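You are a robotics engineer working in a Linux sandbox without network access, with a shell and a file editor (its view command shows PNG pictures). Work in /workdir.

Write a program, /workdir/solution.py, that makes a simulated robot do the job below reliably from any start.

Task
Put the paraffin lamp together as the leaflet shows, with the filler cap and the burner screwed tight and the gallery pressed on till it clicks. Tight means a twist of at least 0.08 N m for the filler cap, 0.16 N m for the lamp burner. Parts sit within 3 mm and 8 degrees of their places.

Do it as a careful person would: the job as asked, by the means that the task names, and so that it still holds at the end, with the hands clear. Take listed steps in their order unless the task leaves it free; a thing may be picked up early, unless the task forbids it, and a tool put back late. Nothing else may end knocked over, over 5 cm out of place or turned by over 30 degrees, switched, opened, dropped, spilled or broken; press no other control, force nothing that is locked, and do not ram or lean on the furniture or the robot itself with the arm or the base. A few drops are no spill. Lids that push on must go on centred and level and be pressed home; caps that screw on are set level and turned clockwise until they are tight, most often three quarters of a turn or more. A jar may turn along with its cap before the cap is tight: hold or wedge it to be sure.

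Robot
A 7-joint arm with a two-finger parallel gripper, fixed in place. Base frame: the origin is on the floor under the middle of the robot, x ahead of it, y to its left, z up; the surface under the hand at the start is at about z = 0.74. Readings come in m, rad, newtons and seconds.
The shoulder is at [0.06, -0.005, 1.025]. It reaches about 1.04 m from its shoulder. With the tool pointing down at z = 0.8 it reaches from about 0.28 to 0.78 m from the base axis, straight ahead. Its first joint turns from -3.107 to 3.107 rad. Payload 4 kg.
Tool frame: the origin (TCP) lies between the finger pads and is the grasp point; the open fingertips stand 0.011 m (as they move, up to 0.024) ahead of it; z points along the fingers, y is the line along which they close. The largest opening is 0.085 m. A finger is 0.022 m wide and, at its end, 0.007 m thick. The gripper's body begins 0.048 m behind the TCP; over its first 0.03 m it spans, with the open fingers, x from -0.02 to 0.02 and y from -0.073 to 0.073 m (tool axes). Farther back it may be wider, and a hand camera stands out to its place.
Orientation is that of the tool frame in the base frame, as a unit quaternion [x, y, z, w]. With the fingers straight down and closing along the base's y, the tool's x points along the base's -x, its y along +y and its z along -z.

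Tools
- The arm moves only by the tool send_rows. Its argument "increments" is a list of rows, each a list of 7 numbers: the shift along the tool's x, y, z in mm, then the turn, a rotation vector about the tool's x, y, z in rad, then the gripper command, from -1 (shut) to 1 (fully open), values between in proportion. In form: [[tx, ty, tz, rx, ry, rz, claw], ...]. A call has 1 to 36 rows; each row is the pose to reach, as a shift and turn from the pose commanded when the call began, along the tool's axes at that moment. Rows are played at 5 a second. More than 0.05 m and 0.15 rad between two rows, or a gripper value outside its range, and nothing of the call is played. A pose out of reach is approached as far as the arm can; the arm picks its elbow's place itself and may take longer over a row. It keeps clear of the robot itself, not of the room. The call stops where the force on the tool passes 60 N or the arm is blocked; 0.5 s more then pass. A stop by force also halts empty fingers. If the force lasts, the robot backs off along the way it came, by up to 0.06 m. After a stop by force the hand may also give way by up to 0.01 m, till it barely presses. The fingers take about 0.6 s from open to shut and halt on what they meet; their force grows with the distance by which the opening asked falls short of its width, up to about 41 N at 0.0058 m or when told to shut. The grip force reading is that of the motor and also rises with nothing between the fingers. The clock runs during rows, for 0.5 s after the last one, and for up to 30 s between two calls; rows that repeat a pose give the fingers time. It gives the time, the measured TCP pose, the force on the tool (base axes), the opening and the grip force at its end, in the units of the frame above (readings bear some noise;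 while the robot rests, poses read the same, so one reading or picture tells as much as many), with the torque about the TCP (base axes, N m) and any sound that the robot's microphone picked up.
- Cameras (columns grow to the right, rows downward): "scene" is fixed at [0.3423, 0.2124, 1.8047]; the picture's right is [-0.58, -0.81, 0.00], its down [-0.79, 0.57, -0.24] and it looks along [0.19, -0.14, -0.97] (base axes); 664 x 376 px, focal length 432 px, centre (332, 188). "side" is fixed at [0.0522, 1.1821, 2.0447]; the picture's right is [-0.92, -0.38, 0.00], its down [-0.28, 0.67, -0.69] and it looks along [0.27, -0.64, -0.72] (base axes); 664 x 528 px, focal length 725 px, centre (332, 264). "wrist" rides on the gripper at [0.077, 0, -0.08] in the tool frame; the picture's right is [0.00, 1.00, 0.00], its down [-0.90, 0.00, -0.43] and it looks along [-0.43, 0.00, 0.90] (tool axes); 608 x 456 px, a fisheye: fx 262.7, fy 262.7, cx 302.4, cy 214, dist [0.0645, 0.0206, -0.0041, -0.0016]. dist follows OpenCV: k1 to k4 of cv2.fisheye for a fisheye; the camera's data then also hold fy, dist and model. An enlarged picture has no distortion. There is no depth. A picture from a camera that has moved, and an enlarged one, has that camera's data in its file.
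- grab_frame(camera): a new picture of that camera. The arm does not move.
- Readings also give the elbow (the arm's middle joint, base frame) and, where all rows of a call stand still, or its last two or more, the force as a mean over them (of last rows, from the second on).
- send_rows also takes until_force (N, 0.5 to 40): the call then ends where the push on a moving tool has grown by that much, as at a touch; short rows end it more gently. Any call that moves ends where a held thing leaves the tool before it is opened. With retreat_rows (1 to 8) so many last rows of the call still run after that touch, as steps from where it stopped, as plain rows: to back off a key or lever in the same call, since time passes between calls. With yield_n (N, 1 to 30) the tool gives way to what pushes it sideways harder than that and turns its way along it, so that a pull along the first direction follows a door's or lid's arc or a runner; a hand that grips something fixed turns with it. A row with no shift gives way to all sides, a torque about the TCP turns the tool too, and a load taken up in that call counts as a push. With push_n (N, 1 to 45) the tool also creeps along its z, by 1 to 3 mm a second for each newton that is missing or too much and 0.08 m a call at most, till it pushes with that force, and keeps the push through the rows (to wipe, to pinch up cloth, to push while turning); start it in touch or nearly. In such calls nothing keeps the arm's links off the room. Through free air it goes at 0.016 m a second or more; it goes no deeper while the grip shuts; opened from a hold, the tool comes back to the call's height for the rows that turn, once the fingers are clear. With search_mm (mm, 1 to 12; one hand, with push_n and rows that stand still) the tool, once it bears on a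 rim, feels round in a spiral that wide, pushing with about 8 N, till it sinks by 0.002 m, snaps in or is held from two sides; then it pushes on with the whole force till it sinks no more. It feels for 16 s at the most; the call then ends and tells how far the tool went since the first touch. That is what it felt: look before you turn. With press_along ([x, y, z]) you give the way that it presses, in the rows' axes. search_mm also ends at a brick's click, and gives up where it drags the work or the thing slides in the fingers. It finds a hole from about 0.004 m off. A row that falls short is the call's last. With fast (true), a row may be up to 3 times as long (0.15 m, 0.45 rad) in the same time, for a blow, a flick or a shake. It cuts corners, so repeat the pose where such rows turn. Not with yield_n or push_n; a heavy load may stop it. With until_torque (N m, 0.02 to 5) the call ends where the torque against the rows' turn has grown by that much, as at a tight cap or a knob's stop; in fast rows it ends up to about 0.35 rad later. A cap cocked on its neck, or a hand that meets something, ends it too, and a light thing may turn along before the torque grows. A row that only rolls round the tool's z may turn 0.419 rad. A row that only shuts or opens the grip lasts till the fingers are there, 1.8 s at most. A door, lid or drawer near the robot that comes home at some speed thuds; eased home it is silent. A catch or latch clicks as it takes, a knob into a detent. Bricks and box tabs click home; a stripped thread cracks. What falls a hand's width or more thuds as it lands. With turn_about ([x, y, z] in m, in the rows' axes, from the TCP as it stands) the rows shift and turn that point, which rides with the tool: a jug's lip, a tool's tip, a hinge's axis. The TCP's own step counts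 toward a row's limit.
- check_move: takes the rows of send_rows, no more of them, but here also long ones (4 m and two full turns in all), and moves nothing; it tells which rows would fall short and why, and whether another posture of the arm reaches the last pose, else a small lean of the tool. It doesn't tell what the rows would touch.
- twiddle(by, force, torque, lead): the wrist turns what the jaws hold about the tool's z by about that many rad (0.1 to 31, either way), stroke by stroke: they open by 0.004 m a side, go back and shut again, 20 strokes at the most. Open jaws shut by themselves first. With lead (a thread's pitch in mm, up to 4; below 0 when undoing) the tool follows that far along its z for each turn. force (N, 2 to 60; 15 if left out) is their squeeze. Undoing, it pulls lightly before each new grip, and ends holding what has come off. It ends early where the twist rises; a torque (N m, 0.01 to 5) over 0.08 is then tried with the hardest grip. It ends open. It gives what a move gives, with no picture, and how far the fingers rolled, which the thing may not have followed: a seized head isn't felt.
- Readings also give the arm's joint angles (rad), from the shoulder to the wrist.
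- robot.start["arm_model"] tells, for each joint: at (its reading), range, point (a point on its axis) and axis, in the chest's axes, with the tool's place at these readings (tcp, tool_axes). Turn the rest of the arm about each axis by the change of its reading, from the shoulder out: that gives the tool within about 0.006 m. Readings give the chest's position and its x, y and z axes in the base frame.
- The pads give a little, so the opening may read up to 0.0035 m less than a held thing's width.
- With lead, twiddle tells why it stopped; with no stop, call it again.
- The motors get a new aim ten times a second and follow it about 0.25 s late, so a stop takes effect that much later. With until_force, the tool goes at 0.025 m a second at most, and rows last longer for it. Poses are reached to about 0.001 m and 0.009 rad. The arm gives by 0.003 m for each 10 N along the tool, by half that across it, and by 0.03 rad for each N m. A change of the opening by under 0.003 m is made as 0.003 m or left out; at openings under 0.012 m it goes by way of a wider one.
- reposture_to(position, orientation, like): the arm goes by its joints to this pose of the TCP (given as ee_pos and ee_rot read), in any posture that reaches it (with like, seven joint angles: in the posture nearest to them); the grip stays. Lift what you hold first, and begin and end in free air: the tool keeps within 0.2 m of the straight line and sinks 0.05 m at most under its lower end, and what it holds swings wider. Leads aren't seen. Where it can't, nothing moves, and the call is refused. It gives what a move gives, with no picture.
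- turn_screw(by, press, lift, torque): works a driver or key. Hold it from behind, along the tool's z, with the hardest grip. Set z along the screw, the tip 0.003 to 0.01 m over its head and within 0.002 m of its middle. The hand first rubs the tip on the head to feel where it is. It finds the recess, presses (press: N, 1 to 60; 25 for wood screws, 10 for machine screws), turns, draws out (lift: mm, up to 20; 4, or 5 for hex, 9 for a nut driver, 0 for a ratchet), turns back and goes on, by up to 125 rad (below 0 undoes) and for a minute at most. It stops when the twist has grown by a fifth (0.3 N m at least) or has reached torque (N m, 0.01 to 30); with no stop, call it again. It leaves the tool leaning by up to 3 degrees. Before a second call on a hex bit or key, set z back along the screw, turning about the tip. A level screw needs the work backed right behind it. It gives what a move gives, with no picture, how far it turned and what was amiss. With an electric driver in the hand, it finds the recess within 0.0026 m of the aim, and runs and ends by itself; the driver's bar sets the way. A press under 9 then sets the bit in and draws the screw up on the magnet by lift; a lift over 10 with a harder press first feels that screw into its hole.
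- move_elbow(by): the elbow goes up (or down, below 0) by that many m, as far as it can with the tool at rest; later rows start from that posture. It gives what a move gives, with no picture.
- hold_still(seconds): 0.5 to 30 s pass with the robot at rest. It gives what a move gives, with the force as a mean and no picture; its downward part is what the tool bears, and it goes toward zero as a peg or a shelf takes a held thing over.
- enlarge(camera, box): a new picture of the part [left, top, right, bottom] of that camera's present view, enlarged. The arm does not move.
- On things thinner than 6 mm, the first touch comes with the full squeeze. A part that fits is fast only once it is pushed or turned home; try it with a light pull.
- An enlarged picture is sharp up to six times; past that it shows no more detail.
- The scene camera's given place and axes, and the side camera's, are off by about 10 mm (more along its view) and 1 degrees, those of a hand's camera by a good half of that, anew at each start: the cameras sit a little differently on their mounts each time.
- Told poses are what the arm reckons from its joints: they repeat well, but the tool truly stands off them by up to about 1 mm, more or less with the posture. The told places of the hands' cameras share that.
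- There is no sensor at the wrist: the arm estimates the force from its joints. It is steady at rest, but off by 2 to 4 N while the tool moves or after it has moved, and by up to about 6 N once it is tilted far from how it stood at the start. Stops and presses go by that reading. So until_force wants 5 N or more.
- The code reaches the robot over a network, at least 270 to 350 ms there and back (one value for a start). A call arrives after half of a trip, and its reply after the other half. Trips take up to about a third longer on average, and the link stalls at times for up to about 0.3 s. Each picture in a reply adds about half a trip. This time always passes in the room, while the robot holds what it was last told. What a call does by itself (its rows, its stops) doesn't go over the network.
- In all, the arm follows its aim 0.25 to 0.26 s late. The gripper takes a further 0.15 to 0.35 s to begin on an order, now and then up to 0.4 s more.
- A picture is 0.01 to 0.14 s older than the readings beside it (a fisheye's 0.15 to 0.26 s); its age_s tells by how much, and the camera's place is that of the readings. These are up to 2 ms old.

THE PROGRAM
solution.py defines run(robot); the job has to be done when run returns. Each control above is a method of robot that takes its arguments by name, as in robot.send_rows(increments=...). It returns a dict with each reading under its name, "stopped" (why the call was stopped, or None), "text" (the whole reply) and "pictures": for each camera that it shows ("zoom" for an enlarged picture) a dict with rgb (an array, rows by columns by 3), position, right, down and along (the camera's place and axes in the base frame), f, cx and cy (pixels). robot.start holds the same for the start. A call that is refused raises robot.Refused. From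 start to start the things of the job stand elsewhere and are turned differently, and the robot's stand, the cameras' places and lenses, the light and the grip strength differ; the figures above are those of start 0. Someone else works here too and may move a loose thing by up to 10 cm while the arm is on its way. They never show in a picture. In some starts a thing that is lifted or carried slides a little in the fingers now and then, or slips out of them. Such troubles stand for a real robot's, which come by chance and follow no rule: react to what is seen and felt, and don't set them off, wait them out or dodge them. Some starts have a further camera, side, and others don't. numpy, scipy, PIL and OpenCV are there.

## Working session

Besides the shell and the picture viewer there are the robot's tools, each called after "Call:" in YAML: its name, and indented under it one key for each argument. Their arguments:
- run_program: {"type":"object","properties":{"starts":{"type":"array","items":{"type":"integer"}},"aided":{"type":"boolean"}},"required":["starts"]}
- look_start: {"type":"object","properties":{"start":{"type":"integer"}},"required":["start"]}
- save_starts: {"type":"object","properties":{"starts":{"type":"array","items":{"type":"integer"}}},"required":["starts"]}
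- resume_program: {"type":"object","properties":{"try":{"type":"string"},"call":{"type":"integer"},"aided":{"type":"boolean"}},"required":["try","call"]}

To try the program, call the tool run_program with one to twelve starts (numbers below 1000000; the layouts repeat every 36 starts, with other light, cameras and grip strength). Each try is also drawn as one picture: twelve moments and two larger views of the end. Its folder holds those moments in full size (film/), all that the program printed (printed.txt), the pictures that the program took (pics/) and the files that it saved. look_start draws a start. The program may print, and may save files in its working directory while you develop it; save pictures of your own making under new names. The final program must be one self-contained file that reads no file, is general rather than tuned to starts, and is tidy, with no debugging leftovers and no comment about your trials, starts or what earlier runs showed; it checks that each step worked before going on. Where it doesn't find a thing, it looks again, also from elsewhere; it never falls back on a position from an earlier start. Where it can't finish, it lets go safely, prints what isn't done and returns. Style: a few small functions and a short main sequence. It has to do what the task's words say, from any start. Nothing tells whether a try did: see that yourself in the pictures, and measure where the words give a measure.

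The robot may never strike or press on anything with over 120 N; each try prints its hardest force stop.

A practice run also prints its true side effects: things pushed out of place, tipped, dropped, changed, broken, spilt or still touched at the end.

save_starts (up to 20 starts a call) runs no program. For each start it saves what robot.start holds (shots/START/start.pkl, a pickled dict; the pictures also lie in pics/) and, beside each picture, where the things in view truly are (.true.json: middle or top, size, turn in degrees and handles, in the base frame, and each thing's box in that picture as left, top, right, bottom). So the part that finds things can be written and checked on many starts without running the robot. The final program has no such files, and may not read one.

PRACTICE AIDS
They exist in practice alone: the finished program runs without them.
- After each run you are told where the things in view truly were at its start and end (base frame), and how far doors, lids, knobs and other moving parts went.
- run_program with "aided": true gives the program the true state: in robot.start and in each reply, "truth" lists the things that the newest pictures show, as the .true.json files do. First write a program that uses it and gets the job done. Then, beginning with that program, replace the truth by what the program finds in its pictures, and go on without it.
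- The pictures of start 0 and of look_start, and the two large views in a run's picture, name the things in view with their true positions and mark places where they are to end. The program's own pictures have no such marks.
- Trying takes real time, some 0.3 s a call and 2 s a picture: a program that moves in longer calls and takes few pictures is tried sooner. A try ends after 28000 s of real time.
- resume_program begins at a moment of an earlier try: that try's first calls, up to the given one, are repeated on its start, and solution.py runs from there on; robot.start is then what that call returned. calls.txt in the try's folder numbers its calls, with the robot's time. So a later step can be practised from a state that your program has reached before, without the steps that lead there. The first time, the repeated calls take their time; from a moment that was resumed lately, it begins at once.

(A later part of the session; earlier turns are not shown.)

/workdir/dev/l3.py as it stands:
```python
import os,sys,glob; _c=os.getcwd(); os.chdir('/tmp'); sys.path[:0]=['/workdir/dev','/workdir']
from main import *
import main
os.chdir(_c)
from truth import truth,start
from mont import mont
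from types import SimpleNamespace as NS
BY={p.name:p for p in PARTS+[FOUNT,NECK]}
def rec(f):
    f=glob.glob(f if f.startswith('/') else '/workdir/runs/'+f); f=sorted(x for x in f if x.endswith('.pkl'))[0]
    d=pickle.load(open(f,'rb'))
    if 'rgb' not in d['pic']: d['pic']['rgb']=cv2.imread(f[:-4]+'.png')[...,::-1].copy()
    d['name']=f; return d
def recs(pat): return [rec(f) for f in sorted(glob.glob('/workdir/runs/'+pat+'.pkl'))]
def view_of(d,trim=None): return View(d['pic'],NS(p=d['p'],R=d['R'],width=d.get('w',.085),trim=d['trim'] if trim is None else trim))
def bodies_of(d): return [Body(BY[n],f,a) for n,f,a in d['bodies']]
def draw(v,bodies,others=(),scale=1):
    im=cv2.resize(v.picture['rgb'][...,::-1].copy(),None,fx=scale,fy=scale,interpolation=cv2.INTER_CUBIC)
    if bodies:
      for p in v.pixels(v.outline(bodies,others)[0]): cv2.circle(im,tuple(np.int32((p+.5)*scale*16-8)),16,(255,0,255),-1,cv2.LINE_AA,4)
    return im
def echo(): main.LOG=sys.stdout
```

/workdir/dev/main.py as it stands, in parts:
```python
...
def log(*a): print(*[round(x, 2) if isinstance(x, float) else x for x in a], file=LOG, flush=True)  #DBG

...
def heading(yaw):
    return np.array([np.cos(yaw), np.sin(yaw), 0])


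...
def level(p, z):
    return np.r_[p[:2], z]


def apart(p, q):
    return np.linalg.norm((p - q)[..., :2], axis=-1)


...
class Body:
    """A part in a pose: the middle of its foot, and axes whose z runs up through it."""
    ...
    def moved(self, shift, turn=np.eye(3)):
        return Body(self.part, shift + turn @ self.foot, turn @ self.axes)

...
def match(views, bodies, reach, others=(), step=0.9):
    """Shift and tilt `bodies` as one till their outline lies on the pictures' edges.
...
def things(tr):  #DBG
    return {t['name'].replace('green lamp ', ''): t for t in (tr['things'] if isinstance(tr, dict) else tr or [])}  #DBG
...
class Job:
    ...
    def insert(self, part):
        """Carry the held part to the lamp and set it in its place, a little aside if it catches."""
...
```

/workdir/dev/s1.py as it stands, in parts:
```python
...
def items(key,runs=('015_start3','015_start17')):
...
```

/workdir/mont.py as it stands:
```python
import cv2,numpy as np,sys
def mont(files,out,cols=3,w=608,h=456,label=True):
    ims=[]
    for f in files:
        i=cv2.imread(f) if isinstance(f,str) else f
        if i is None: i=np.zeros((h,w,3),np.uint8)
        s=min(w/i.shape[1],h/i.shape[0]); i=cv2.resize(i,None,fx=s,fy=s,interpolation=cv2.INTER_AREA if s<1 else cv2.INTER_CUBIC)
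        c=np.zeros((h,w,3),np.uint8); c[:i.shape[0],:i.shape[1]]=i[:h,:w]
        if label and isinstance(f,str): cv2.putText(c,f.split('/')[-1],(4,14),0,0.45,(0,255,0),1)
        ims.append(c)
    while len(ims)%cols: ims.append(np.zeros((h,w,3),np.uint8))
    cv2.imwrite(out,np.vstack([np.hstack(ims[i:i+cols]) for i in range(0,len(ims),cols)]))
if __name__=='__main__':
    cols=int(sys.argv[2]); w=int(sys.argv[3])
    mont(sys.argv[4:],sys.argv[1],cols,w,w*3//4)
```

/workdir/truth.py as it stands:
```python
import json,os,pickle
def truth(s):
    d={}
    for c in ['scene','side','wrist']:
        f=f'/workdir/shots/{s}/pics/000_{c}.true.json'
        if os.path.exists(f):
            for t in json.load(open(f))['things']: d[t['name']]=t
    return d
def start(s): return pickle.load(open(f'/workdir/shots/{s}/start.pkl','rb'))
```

Call:
run_program:
  starts: [81,82,84,85,86,88,90,92,93]
  aided: true

```text
start 81: the program ran to its end; ended at 829 s after 403 calls; force stops 0; side effects: none; picture: runs/026_start81/film.png
truly, at the start (base frame, m): green lamp fount middle [0.61, -0.06, 0.804], turned -90.0 degrees; wick sleeve middle [0.57, 0.13, 0.771], turned -90.0 degrees; flame spreader middle [0.65, 0.125, 0.765], turned -90.0 degrees; shade ring middle [0.59, -0.252, 0.749], turned -97.0 degrees; glass chimney middle [0.539, -0.467, 0.805], turned -48.0 degrees; white lamp shade middle [0.694, -0.359, 0.787], turned -97.0 degrees; smoke cap middle [0.73, 0.13, 0.759], turned -90.0 degrees; filler cap middle [0.548, 0.345, 0.747], turned 106.0 degrees; lamp burner middle [0.65, 0.245, 0.769], turned -90.0 degrees; chimney gallery middle [0.73, 0.245, 0.754], turned 0.0 degrees; red lamp tray middle [0.642, -0.307, 0.745], turned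 -97.0 degrees; blue lamp tray middle [0.65, 0.185, 0.752], turned -90.0 degrees; lamp leaflet middle [0.911, -0.039, 0.873], turned -91.0 degrees
truly, at the end (base frame, m): green lamp fount middle [0.61, -0.06, 0.804], turned -92.0 degrees; wick sleeve middle [0.61, -0.06, 0.843], turned -120.0 degrees; flame spreader middle [0.611, -0.061, 0.869], turned -108.0 degrees; shade ring middle [0.61, -0.06, 0.851], turned -81.0 degrees; glass chimney middle [0.609, -0.06, 0.927], turned -10.0 degrees; white lamp shade middle [0.611, -0.059, 0.891], turned -73.0 degrees; smoke cap middle [0.61, -0.059, 0.998], turned -108.0 degrees; filler cap middle [0.575, -0.093, 0.825], turned 84.0 degrees; lamp burner middle [0.608, -0.065, 0.842], turned 65.0 degrees; chimney gallery middle [0.61, -0.06, 0.867], turned -22.0 degrees; blue lamp tray middle [0.65, 0.185, 0.752], turned -90.0 degrees
The lamp is assembled.

start 82: the program ran to its end; ended at 985 s after 476 calls; force stops 0; side effects: none; picture: runs/026_start82/film.png
truly, at the start (base frame, m): green lamp fount middle [0.603, 0.087, 0.804], turned -173.0 degrees; wick sleeve middle [0.73, -0.08, 0.771], turned 90.0 degrees; flame spreader middle [0.65, -0.075, 0.765], turned 90.0 degrees; shade ring middle [0.7, 0.338, 0.749], turned 80.0 degrees; glass chimney middle [0.732, 0.45, 0.809], turned 80.0 degrees; white lamp shade middle [0.602, 0.451, 0.787], turned 80.0 degrees; smoke cap middle [0.57, -0.08, 0.759], turned 90.0 degrees; filler cap middle [0.755, -0.294, 0.747], turned -31.0 degrees; lamp burner middle [0.65, -0.196, 0.769], turned 90.0 degrees; chimney gallery middle [0.57, -0.195, 0.754], turned 180.0 degrees; lamp leaflet middle [0.375, 0.094, 0.873], turned 92.0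 degrees
truly, at the end (base frame, m): green lamp fount middle [0.603, 0.086, 0.804], turned -174.0 degrees; wick sleeve middle [0.603, 0.086, 0.843], turned 106.0 degrees; flame spreader middle [0.603, 0.086, 0.869], turned 107.0 degrees; shade ring middle [0.603, 0.086, 0.85], turned 54.0 degrees; glass chimney middle [0.604, 0.086, 0.927], turned 55.0 degrees; white lamp shade middle [0.604, 0.086, 0.891], turned 49.0 degrees; smoke cap middle [0.603, 0.085, 0.998], turned 108.0 degrees; filler cap middle [0.566, 0.116, 0.824], turned -11.0 degrees; lamp burner middle [0.6, 0.091, 0.842], turned -62.0 degrees; chimney gallery middle [0.603, 0.086, 0.867], turned -150.0 degrees; lamp leaflet middle [0.375, 0.094, 0.873], turned 92.0 degrees; blue lamp tray middle [0.65, -0.135, 0.752], turned 90.0 degrees
The lamp is assembled.

start 84: the program ran to its end; ended at 864 s after 405 calls; force stops 0; side effects: none; picture: runs/026_start84/film.png
truly, at the start (base frame, m): green lamp fount middle [0.69, -0.04, 0.804], turned 90.0 degrees; wick sleeve middle [0.73, -0.23, 0.771], turned 90.0 degrees; flame spreader middle [0.65, -0.225, 0.765], turned 90.0 degrees; shade ring middle [0.7, 0.143, 0.749], turned 84.0 degrees; glass chimney middle [0.758, 0.369, 0.805], turned -155.0 degrees; white lamp shade middle [0.595, 0.248, 0.787], turned 84.0 degrees; smoke cap middle [0.57, -0.23, 0.759], turned 90.0 degrees; filler cap middle [0.758, -0.437, 0.747], turned -90.0 degrees; lamp burner middle [0.65, -0.345, 0.769], turned 90.0 degrees; chimney gallery middle [0.57, -0.345, 0.754], turned -180.0 degrees; lamp leaflet middle [0.394, -0.043, 0.873], turned 91.0 degrees; blue lamp tray middle [0.65, -0.285, 0.752], turned 90.0 degrees
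truly, at the end (base frame, m): green lamp fount middle [0.689, -0.039, 0.804], turned 87.0 degrees; wick sleeve middle [0.689, -0.039, 0.843], turned 108.0 degrees; flame spreader middle [0.689, -0.039, 0.869], turned 107.0 degrees; shade ring middle [0.688, -0.039, 0.85], turned 68.0 degrees; glass chimney middle [0.689, -0.038, 0.927], turned 174.0 degrees; white lamp shade middle [0.689, -0.04, 0.891], turned 56.0 degrees; smoke cap middle [0.69, -0.038, 0.998], turned 111.0 degrees; filler cap middle [0.724, -0.007, 0.824], turned -27.0 degrees; lamp burner middle [0.686, -0.034, 0.842], turned -61.0 degrees; chimney gallery middle [0.689, -0.039, 0.867], turned -150.0 degrees; lamp leaflet middle [0.394, -0.043, 0.873], turned 91.0 degrees; red lamp tray middle [0.647, 0.196, 0.745], turned 84.0 degrees
truly, parts that move: barrel pump handle turns from 0 (shut) to 40 (open) degrees: -0 at the start, -0 to -0 on the way, -0 at the end
The lamp is assembled.

start 85: the program ran to its end; ended at 828 s after 400 calls; force stops 0; side effects: none; picture: runs/026_start85/film.png
truly, at the start (base frame, m): green lamp fount middle [0.68, -0.057, 0.804], turned -112.0 degrees; wick sleeve middle [0.57, 0.13, 0.771], turned -90.0 degrees; flame spreader middle [0.65, 0.125, 0.765], turned -90.0 degrees; shade ring middle [0.585, -0.25, 0.749], turned -88.0 degrees; glass chimney middle [0.502, -0.465, 0.805], turned -153.0 degrees; white lamp shade middle [0.704, -0.34, 0.787], turned -88.0 degrees; smoke cap middle [0.73, 0.13, 0.759], turned -90.0 degrees; filler cap middle [0.449, 0.323, 0.747], turned 166.0 degrees; lamp burner middle [0.65, 0.245, 0.769], turned -90.0 degrees; chimney gallery middle [0.73, 0.245, 0.754], turned 0.0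 degrees; blue lamp tray middle [0.65, 0.185, 0.752], turned -90.0 degrees
truly, at the end (base frame, m): green lamp fount middle [0.679, -0.057, 0.804], turned -113.0 degrees; wick sleeve middle [0.679, -0.057, 0.843], turned -116.0 degrees; flame spreader middle [0.68, -0.057, 0.869], turned -107.0 degrees; shade ring middle [0.68, -0.057, 0.851], turned -67.0 degrees; glass chimney middle [0.679, -0.057, 0.927], turned -111.0 degrees; white lamp shade middle [0.68, -0.058, 0.891], turned -66.0 degrees; smoke cap middle [0.679, -0.058, 0.998], turned -107.0 degrees; filler cap middle [0.635, -0.075, 0.824], turned 117.0 degrees; lamp burner middle [0.677, -0.062, 0.842], turned 67.0 degrees; chimney gallery middle [0.679, -0.057, 0.867], turned -24.0 degrees; blue lamp tray middle [0.65, 0.185, 0.752], turned -90.0 degrees; lamp leaflet middle [0.919, 0.042, 0.873], turned -92.0 degrees; red lamp tray middle [0.644, -0.296, 0.745], turned -88.0 degrees
The lamp is assembled.

start 86: the program ran to its end; ended at 809 s after 390 calls; force stops 0; side effects: none; picture: runs/026_start86/film.png
truly, at the start (base frame, m): green lamp fount middle [0.605, 0.107, 0.804], turned -155.0 degrees; wick sleeve middle [0.73, -0.08, 0.771], turned 90.0 degrees; flame spreader middle [0.65, -0.075, 0.765], turned 90.0 degrees; shade ring middle [0.715, 0.331, 0.749], turned 88.0 degrees; glass chimney middle [0.743, 0.514, 0.805], turned -141.0 degrees; white lamp shade middle [0.602, 0.428, 0.787], turned 88.0 degrees; smoke cap middle [0.57, -0.08, 0.759], turned 90.0 degrees; filler cap middle [0.749, -0.174, 0.751], turned 175.0 degrees; lamp burner middle [0.65, -0.196, 0.769], turned 90.0 degrees; chimney gallery middle [0.57, -0.195, 0.754],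 turned 180.0 degrees; lamp leaflet middle [0.373, 0.113, 0.873], turned 92.0 degrees
truly, at the end (base frame, m): green lamp fount middle [0.604, 0.107, 0.804], turned -157.0 degrees; wick sleeve middle [0.605, 0.107, 0.843], turned 107.0 degrees; flame spreader middle [0.605, 0.107, 0.869], turned 109.0 degrees; shade ring middle [0.604, 0.107, 0.85], turned 73.0 degrees; glass chimney middle [0.604, 0.107, 0.927], turned -167.0 degrees; white lamp shade middle [0.604, 0.107, 0.891], turned 62.0 degrees; smoke cap middle [0.603, 0.107, 0.998], turned 112.0 degrees; filler cap middle [0.56, 0.125, 0.824], turned -151.0 degrees; lamp burner middle [0.602, 0.112, 0.842], turned -64.0 degrees; chimney gallery middle [0.604, 0.107, 0.867], turned -148.0 degrees; lamp leaflet middle [0.373, 0.113, 0.873], turned 92.0 degrees; blue lamp tray middle [0.65, -0.135, 0.752], turned 90.0 degrees
The lamp is assembled.

start 88: the program ran to its end; ended at 905 s after 431 calls; force stops 0; side effects: none; picture: runs/026_start88/film.png
truly, at the start (base frame, m): green lamp fount middle [0.697, -0.064, 0.804], turned 154.0 degrees; wick sleeve middle [0.57, 0.13, 0.771], turned -90.0 degrees; flame spreader middle [0.65, 0.125, 0.765], turned -90.0 degrees; shade ring middle [0.592, -0.259, 0.749], turned -90.0 degrees; glass chimney middle [0.462, -0.44, 0.805], turned 143.0 degrees; white lamp shade middle [0.708, -0.354, 0.787], turned -90.0 degrees; smoke cap middle [0.73, 0.13, 0.759], turned -90.0 degrees; filler cap middle [0.458, 0.316, 0.747], turned -140.0 degrees; lamp burner middle [0.65, 0.245, 0.769], turned -90.0 degrees; chimney gallery middle [0.73, 0.245, 0.754], turned 0.0 degrees; blue lamp tray middle [0.65, 0.185, 0.752], turned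 -90.0 degrees
truly, at the end (base frame, m): green lamp fount middle [0.697, -0.065, 0.804], turned 153.0 degrees; wick sleeve middle [0.698, -0.065, 0.843], turned -119.0 degrees; flame spreader middle [0.698, -0.064, 0.869], turned -108.0 degrees; shade ring middle [0.697, -0.064, 0.85], turned -92.0 degrees; glass chimney middle [0.697, -0.065, 0.927], turned -171.0 degrees; white lamp shade middle [0.698, -0.064, 0.891], turned -65.0 degrees; smoke cap middle [0.697, -0.065, 0.998], turned -107.0 degrees; filler cap middle [0.682, -0.019, 0.824], turned 145.0 degrees; lamp burner middle [0.695, -0.069, 0.842], turned 65.0 degrees; chimney gallery middle [0.697, -0.065, 0.867], turned -25.0 degrees; lamp leaflet middle [0.919, -0.049, 0.873], turned -90.0 degrees; blue lamp tray middle [0.65, 0.185, 0.752], turned -90.0 degrees; red lamp tray middle [0.65, -0.307, 0.745], turned -90.0 degrees
The lamp is assembled.

start 90: the program ran to its end; ended at 908 s after 433 calls; force stops 0; side effects: none; picture: runs/026_start90/film.png
truly, at the start (base frame, m): green lamp fount middle [0.668, -0.071, 0.804], turned -165.0 degrees; wick sleeve middle [0.57, 0.13, 0.771], turned -90.0 degrees; flame spreader middle [0.65, 0.125, 0.765], turned -90.0 degrees; shade ring middle [0.592, -0.257, 0.749], turned -90.0 degrees; glass chimney middle [0.542, -0.465, 0.805], turned -59.0 degrees; white lamp shade middle [0.708, -0.351, 0.787], turned -90.0 degrees; smoke cap middle [0.73, 0.13, 0.759], turned -90.0 degrees; filler cap middle [0.593, 0.201, 0.751], turned -68.0 degrees; lamp burner middle [0.65, 0.245, 0.769], turned -90.0 degrees; chimney gallery middle [0.73, 0.245, 0.754], turned 0.0 degrees
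truly, at the end (base frame, m): green lamp fount middle [0.668, -0.074, 0.804], turned -173.0 degrees; wick sleeve middle [0.668, -0.073, 0.843], turned -124.0 degrees; flame spreader middle [0.668, -0.074, 0.869], turned -109.0 degrees; shade ring middle [0.669, -0.074, 0.85], turned -72.0 degrees; glass chimney middle [0.667, -0.074, 0.927], turned -22.0 degrees; white lamp shade middle [0.669, -0.073, 0.891], turned -69.0 degrees; smoke cap middle [0.667, -0.074, 0.998], turned -108.0 degrees; filler cap middle [0.63, -0.044, 0.824], turned -169.0 degrees; lamp burner middle [0.665, -0.078, 0.842], turned 54.0 degrees; chimney gallery middle [0.668, -0.074, 0.867], turned -27.0 degrees; lamp leaflet middle [0.915, -0.027, 0.873], turned -88.0 degrees; red lamp tray middle [0.65, -0.305, 0.745], turned -90.0 degrees; blue lamp tray middle [0.65, 0.185, 0.752], turned -90.0 degrees
The lamp is assembled.

start 92: the program ran to its end; ended at 797 s after 390 calls; force stops 0; side effects: none; picture: runs/026_start92/film.png
truly, at the start (base frame, m): green lamp fount middle [0.61, -0.06, 0.804], turned -90.0 degrees; wick sleeve middle [0.58, 0.136, 0.771], turned -90.0 degrees; flame spreader middle [0.66, 0.131, 0.765], turned -90.0 degrees; shade ring middle [0.592, -0.257, 0.749], turned -90.0 degrees; glass chimney middle [0.472, -0.448, 0.805], turned 91.0 degrees; white lamp shade middle [0.708, -0.351, 0.787], turned -90.0 degrees; smoke cap middle [0.74, 0.135, 0.759], turned -90.0 degrees; filler cap middle [0.5, 0.259, 0.747], turned -161.0 degrees; lamp burner middle [0.661, 0.251, 0.769], turned -90.0 degrees; chimney gallery middle [0.741, 0.25, 0.754], turned 0.0 degrees; blue lamp tray middle [0.661, 0.191, 0.752], turned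 -90.0 degrees
truly, at the end (base frame, m): green lamp fount middle [0.612, -0.062, 0.804], turned -95.0 degrees; wick sleeve middle [0.612, -0.062, 0.843], turned -113.0 degrees; flame spreader middle [0.612, -0.063, 0.869], turned -109.0 degrees; shade ring middle [0.612, -0.062, 0.851], turned -71.0 degrees; glass chimney middle [0.613, -0.063, 0.927], turned 132.0 degrees; white lamp shade middle [0.613, -0.062, 0.891], turned -68.0 degrees; smoke cap middle [0.612, -0.063, 0.998], turned -108.0 degrees; filler cap middle [0.575, -0.093, 0.824], turned 176.0 degrees; lamp burner middle [0.61, -0.067, 0.842], turned 65.0 degrees; chimney gallery middle [0.612, -0.062, 0.867], turned -27.0 degrees
The lamp is assembled.

start 93: the program ran to its end; ended at 823 s after 392 calls; force stops 0; side effects: none; picture: runs/026_start93/film.png
truly, at the start (base frame, m): green lamp fount middle [0.61, -0.06, 0.804], turned -90.0 degrees; wick sleeve middle [0.57, 0.13, 0.771], turned -90.0 degrees; flame spreader middle [0.65, 0.125, 0.765], turned -90.0 degrees; shade ring middle [0.593, -0.29, 0.749], turned -94.0 degrees; glass chimney middle [0.564, -0.424, 0.809], turned -58.0 degrees; white lamp shade middle [0.701, -0.392, 0.787], turned -94.0 degrees; smoke cap middle [0.73, 0.13, 0.759], turned -90.0 degrees; filler cap middle [0.486, 0.313, 0.747], turned -104.0 degrees; lamp burner middle [0.65, 0.245, 0.769], turned -90.0 degrees; chimney gallery middle [0.73, 0.245, 0.754], turned 0.0 degrees
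truly, at the end (base frame, m): green lamp fount middle [0.61, -0.061, 0.804], turned -92.0 degrees; wick sleeve middle [0.611, -0.06, 0.843], turned -121.0 degrees; flame spreader middle [0.61, -0.06, 0.869], turned -109.0 degrees; shade ring middle [0.61, -0.061, 0.85], turned -72.0 degrees; glass chimney middle [0.61, -0.061, 0.927], turned -24.0 degrees; white lamp shade middle [0.611, -0.06, 0.891], turned -69.0 degrees; smoke cap middle [0.61, -0.061, 0.998], turned -108.0 degrees; filler cap middle [0.575, -0.094, 0.824], turned -130.0 degrees; lamp burner middle [0.608, -0.065, 0.842], turned 61.0 degrees; chimney gallery middle [0.61, -0.061, 0.867], turned -27.0 degrees; blue lamp tray middle [0.649, 0.185, 0.752], turned -90.0 degrees
The lamp is assembled.
```

```bash
cd /workdir; python3 dev/sumlog.py '026*'
```

```text
026_start81 END 828.5 46.37 The lamp is assembled. sits=0.66(cap) hold=0.66(chimn) slides sleev:4 sleev:2
  [ler cap] roll 12.91 he twist at the wrist rose to the torque asked for
  [ler cap] sits [-0.79 -0.81 1.43] top [0.02 0.21 1.38] tilt 4.97 0.66 | true [0.575, -0.095, 0.825] foot 0.817 yaw 86.0 tilt 0 | true [0.61, -0.061, 0.804] foot 0.74 yaw -90.0 til
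  [ sleeve] BLOCKED
026_start82 END 984.4 63.48 The lamp is assembled. over=0.36(galle) hover=0.73(chimn) slides ring:4 shade:2
  [gallery] over [569.63 -80.11 747.57] 0.36 | true [0.57, -0.195, 0.754] foot 0.744 yaw -180.0 tilt 0
  [chimney] move [ 726.87 445.22 1024.06] [0.59 0.5 ] w 0.0 stopped in row 1: the held thing left the tool; the commanded
  [chimney] LOST 0.0 | true [0.728, 0.443, 0.809] foot 0.744 yaw 80.0 tilt 0
026_start84 END 863.8 45.0 The lamp is assembled. chimney=0.57(cap) last=0.71(chimn) slides
  [gallery] sits [0.4 0.41 1.83] top [0.37 0.41 1.83] tilt 0.09 0.95 | true [0.688, -0.039, 0.868] foot 0.858 yaw -150.0 tilt 0 | true [0.688, -0.039, 0.804] foot 0.74 yaw 87.0 tilt
  [gallery] PRESS 22 [-0.08 0.44 1.57] 39.9 
  [oke cap] sits [1.78 2.17 0.01] top [1.61 2.26 0.01] tilt 0.37 0.98 | true [0.69, -0.038, 0.998] foot 0.983 yaw 111.0 tilt 0 | true [0.689, -0.039, 0.804] foot 0.74 yaw 87.0 tilt 
  [oke cap] sits [ 1.58 2.29 -0.11] top [ 1.48 2.25 -0.11] tilt 0.2 0.97 | true [0.69, -0.038, 0.998] foot 0.983 yaw 111.0 tilt 0 | true [0.689, -0.039, 0.804] foot 0.74 yaw 87.0 ti
026_start85 END 827.7 45.17 The lamp is assembled. hover=0.67(chimn) last=0.67(chimn) slides
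  [gallery] PRESS 22 [-0.51 -0.35 2.43] 40.0 
026_start86 END 808.6 45.09 The lamp is assembled. hold=0.7(cap) hover=0.7(chimn) slides cap:3
026_start88 END 904.5 58.46 The lamp is assembled. hover=0.19(ring) last=0.46(cap) slides cap:3 chimn:3
  [ler cap] hover [456.68 313.84 737.81] 0.45
  [ler cap] last [456. 313.95 737.81] 0.46 y -0.51 | true [0.458, 0.316, 0.747] foot 0.74 yaw -140.0 tilt 0
  [de ring] hover [ 592.3 -257.47 744.87] 0.19
026_start90 END 908.3 66.97 The lamp is assembled. last=0.56(cap) hold=0.71(cap) slides
  [ler cap] NOGRASP [ 0.49 0.17 20.31]
  [ sleeve] lamp [-1.04 -1.73 0. ] 0.86 | true [0.667, -0.073, 0.804] foot 0.74 yaw -169.0 tilt 0
026_start92 END 797.0 46.45 The lamp is assembled. last=0.6(chimn) hold=0.6(chimn) slides
  [ sleeve] lamp [ 1.52 -1.98 0. ] 0.83 | true [0.611, -0.062, 0.804] foot 0.74 yaw -94.0 tilt 0
026_start93 END 823.0 44.78 The lamp is assembled. last=0.5(cap) hover=0.55(cap) slides cap:3 sleev:2
```

```bash
cd /workdir && grep -B7 NOGRASP runs/026_start90/log.txt | cut -c1-250; grep -A22 "== shade ring" runs/026_start88/log.txt | grep -E "over" | cut -c1-200;  grep -E "over" runs/026_start88/log.txt | grep "0.749" | cut -c1-200; cat > /tmp/c.py <<'EOF'
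import sys; sys.path.insert(0,'/workdir/dev')
from l3 import *
fs=[]
for run in ('026_start88','026_start93','026_start90'):
    for i,d in enumerate(recs(run+'/*pick_filler*')[:3]):
        if i==0 and run!='026_start90': continue
        if i==1 and run=='026_start90': continue
        v=view_of(d); f=f'/tmp/{run[4:]}_{i}.png'; cv2.imwrite(f,draw(v,bodies_of(d))); fs.append(f)
import subprocess; subprocess.run(['python3','/workdir/mont.py','/workdir/v/g.png','3','400']+fs)
EOF
python3 /tmp/c.py
```

```text
  over [593.11 200.76 742.02] 0.99 | true [0.593, 0.201, 0.751] foot 0.744 yaw -68.0 tilt 0
   jaws 38.0 38.4 0.1 [0.6, -2.1, 0.0]
   move [593.11 200.76 919.5 ] [0.36 0.  ] err [ 0.29  0.64 -0.7 ] rot [ 0.   0.  -0.3] F [-1.9, -1.5, -1.2] q [ 0.04  0.81 -0.65  1.2   0.48  1.28 -0.32] w 38.4  
   move [593.11 200.76 796.41] [0.36 0.  ] err [-0.01  0.04 -0.91] rot [ 0.36 -1.97 -0.3 ] F [-0.9, -0.6, 0.5] q [ 0.06  0.95 -0.58  1.35  0.56  1.   -0.39] w 38.4  {'until_force': 10}
  hover [592.9 200.9 744.5] 0.82
   move [592.9  200.9  773.89] [0.36 0.  ] err [ 0.3  -0.2  20.31] rot [ 2.33 -1.61 -0.3 ] F [-0.1, -2.4, 1.1] q [ 0.06  0.96 -0.58  1.35  0.56  1.   -0.39] w 38.4 stopped in row 1: the force on the tool changed by as much as was asked; the commanded
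  last [592.71 200.83 744.5 ] 0.84 y -0.03 | true [0.593, 0.201, 0.751] foot 0.744 yaw -68.0 tilt 0
  NOGRASP [ 0.49  0.17 20.31]
  over [ 592.37 -258.76  744.82] 0.96 | true [0.592, -0.259, 0.749] foot 0.744 yaw -90.0 tilt 0
  hover [ 592.3  -257.47  744.87] 0.19
  over [ 592.37 -258.76  744.82] 0.96 | true [0.592, -0.259, 0.749] foot 0.744 yaw -90.0 tilt 0
  over [ 603.13 -286.48  744.93] 0.97 | true [0.604, -0.287, 0.749] foot 0.744 yaw -91.0 tilt 0
```

View /workdir/v/g.png

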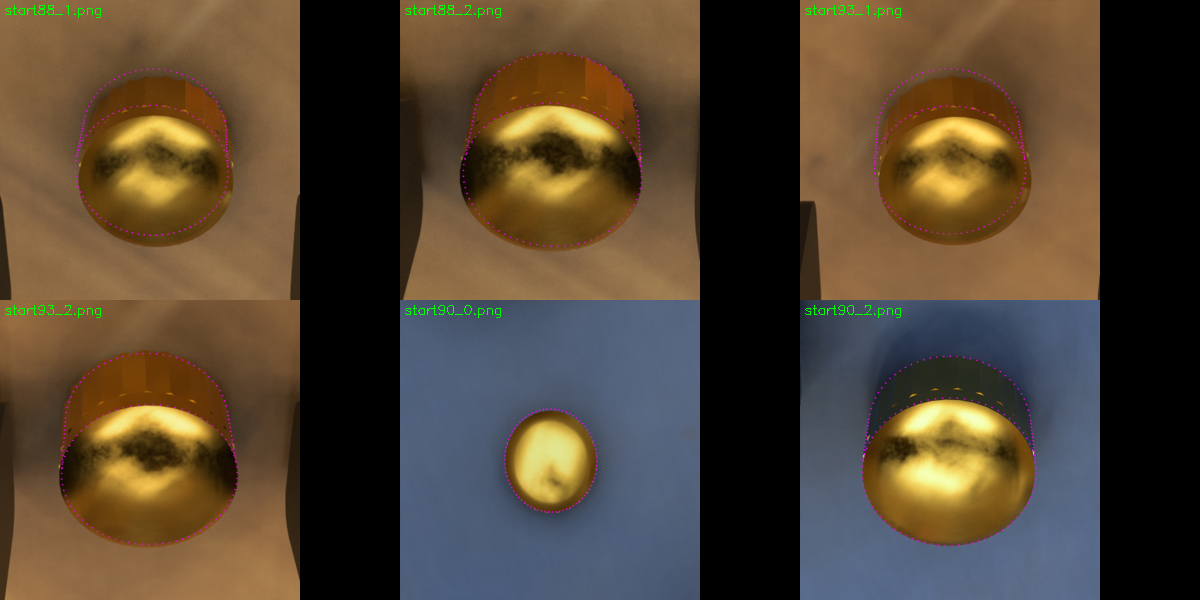

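```bash
cd /workdir && cat > dev/t4.py <<'EOF'
import sys; sys.path.insert(0,'/workdir/dev')
from l3 import *
from multiprocessing import Pool
from collections import defaultdict
cv2.setNumThreads(1)
fs=sorted(glob.glob('/workdir/runs/02[56]*/*_pick_*.pkl'))
CFG=[(1,1),(1.5,1.5),(2,2),(2,3)]
def ef(rgb,blur,gain):
    img=cv2.GaussianBlur(rgb.astype(np.float32),(0,0),blur)*gain
    gx,gy=cv2.Sobel(img,-1,1,0)/8,cv2.Sobel(img,-1,0,1)/8
    xx,yy,xy=(gx*gx).sum(2),(gy*gy).sum(2),(gx*gy).sum(2)
    return np.dstack([xx-yy,2*xy])/(xx+yy+1)[...,None]**.75
def one(f):
    d=rec(f); v=view_of(d); b=bodies_of(d)[0]; t=things(d['truth']).get(b.part.name)
    if not t or apart(np.array(t['centre']),b.foot)>.012: return None
    b=Body(b.part,level(b.foot,t['foot_top_z'][0])); out=[]
    rng=np.random.default_rng(len(f)); sh=heading(rng.uniform(0,6.3))*.014
    for c in CFG:
        v.edges=ef(v.picture['rgb'],*c)
        tb,s=match([v],[b],(5,5,0,0,0)); _,n=match([v],[tb.moved(sh)],(4,4,0,0,0))
        out.append((s,n))
    return b.part.name,out
with Pool(8) as p: R=[r for r in p.map(one,fs) if r]
D=defaultdict(list)
for n,o in R: D[n].append(o)
for n,o in D.items():
    o=np.array(o); print(f'{n:18s}',len(o),' | '.join(f'true min {o[:,k,0].min():.2f} false max {o[:,k,1].max():.2f}' for k in range(len(CFG))))
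EOF
nproc; OMP_NUM_THREADS=1 python3 dev/t4.py
```

```text
2
filler cap         39 true min 0.57 false max 0.31 | true min 0.58 false max 0.36 | true min 0.59 false max 0.38 | true min 0.60 false max 0.45
wick sleeve        36 true min 0.87 false max 0.18 | true min 0.89 false max 0.21 | true min 0.90 false max 0.21 | true min 0.92 false max 0.21
lamp burner        36 true min 0.82 false max 0.18 | true min 0.83 false max 0.23 | true min 0.84 false max 0.26 | true min 0.85 false max 0.29
flame spreader     36 true min 0.71 false max 0.20 | true min 0.75 false max 0.24 | true min 0.75 false max 0.27 | true min 0.76 false max 0.30
shade ring         37 true min 0.88 false max 0.53 | true min 0.90 false max 0.60 | true min 0.92 false max 0.66 | true min 0.93 false max 0.68
chimney gallery    36 true min 0.84 false max 0.32 | true min 0.87 false max 0.42 | true min 0.88 false max 0.52 | true min 0.90 false max 0.59
glass chimney      39 true min 0.60 false max 0.22 | true min 0.65 false max 0.27 | true min 0.67 false max 0.31 | true min 0.73 false max 0.37
white lamp shade   36 true min 0.89 false max 0.38 | true min 0.97 false max 0.45 | true min 0.98 false max 0.52 | true min 0.99 false max 0.55
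smoke cap          36 true min 0.86 false max 0.20 | true min 0.90 false max 0.31 | true min 0.93 false max 0.39 | true min 0.96 false max 0.50
```

```bash
cd /workdir && grep -E "spot" runs/026_start82/log.txt | head -15 | cut -c1-150; cat > /tmp/c.py <<'EOF'
import glob,re,numpy as np
from collections import defaultdict
D=defaultdict(list)
for f in glob.glob('/workdir/runs/02[56]*/log.txt'):
    for l in open(f):
        if l.startswith('  spot'):
            n=l.split('[')[0][7:]; s=sorted([float(x) for x in l.split('[')[2].strip(' ]\n').split()])[::-1]; D[n].append((s[0],s[0]-s[1]))
for n,v in D.items(): v=np.array(v); print(n,len(v),'best min',v[:,0].min(),'margins',np.sort(v[:,1])[:4].round(2))
EOF
python3 /tmp/c.py
```

```text
  spot fount [602.9  79.6 739. ] [1.23 0.92 0.77 0.8 ]
  spot white lamp shade [602.48 452.22 744.81] [1.77 0.69 0.97 0.84]
  spot shade ring [700.   337.74 745.73] [1.72 0.79 0.73 0.47]
  spot lamp burner [ 650.73 -189.81  741.02] [1.72 1.17 1.17 1.05]
  spot chimney gallery [571.37 -80.75 744.78] [1.58 1.6  1.05 0.7 ]
  spot smoke cap [ 565.36 -192.41  739.18] [1.48 1.26 1.19 1.37]
  spot wick sleeve [730.68 -80.66 747.04] [1.69 1.12 1.12 0.38]
  spot flame spreader [650.48 -75.28 747.04] [1.55 1.26 0.9  0.64]
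  spot filler cap [ 757.09 -296.    740.83] [1.35 0.84 0.55 0.77]
  spot glass chimney [732.68 450.35 739.15] [1.33 0.54 0.37 0.42 0.36 0.45 0.41 0.39 0.52 0.49 0.31 0.34]
  spot white lamp shade [602.7  452.16 744.91] [1.76 0.72 0.58 0.78]
  spot chimney gallery [ 570.37 -195.09  742.46] [1.57 1.05 1.17 1.  ]
  spot smoke cap [570.76 -79.7  742.7 ] [1.85 1.21 1.26 0.61]
  spot glass chimney [732.9  450.69 739.04] [1.34 0.55 0.36 0.45 0.52 0.46 0.43 0.53 0.44 0.48 0.35 0.42]
  spot white lamp shade [602.46 452.3  745.15] [1.81 0.71 0.54 0.79]
fount  12 best min 1.23 margins [0.31 0.47 0.6  0.61]
white lamp shade  16 best min 1.76 margins [0.77 0.8  0.85 0.88]
shade ring  14 best min 1.72 margins [0.83 0.85 0.86 0.87]
lamp burner  13 best min 1.72 margins [0.4  0.42 0.43 0.44]
chimney gallery  15 best min 1.57 margins [0.02 0.07 0.08 0.11]
smoke cap  16 best min 1.48 margins [0.05 0.11 0.16 0.18]
wick sleeve  13 best min 1.67 margins [0.44 0.48 0.51 0.51]
flame spreader  13 best min 1.55 margins [0.29 0.41 0.42 0.43]
filler cap  13 best min 1.35 margins [0.42 0.43 0.5  0.51]
glass chimney  16 best min 1.24 margins [0.41 0.46 0.48 0.53]
```

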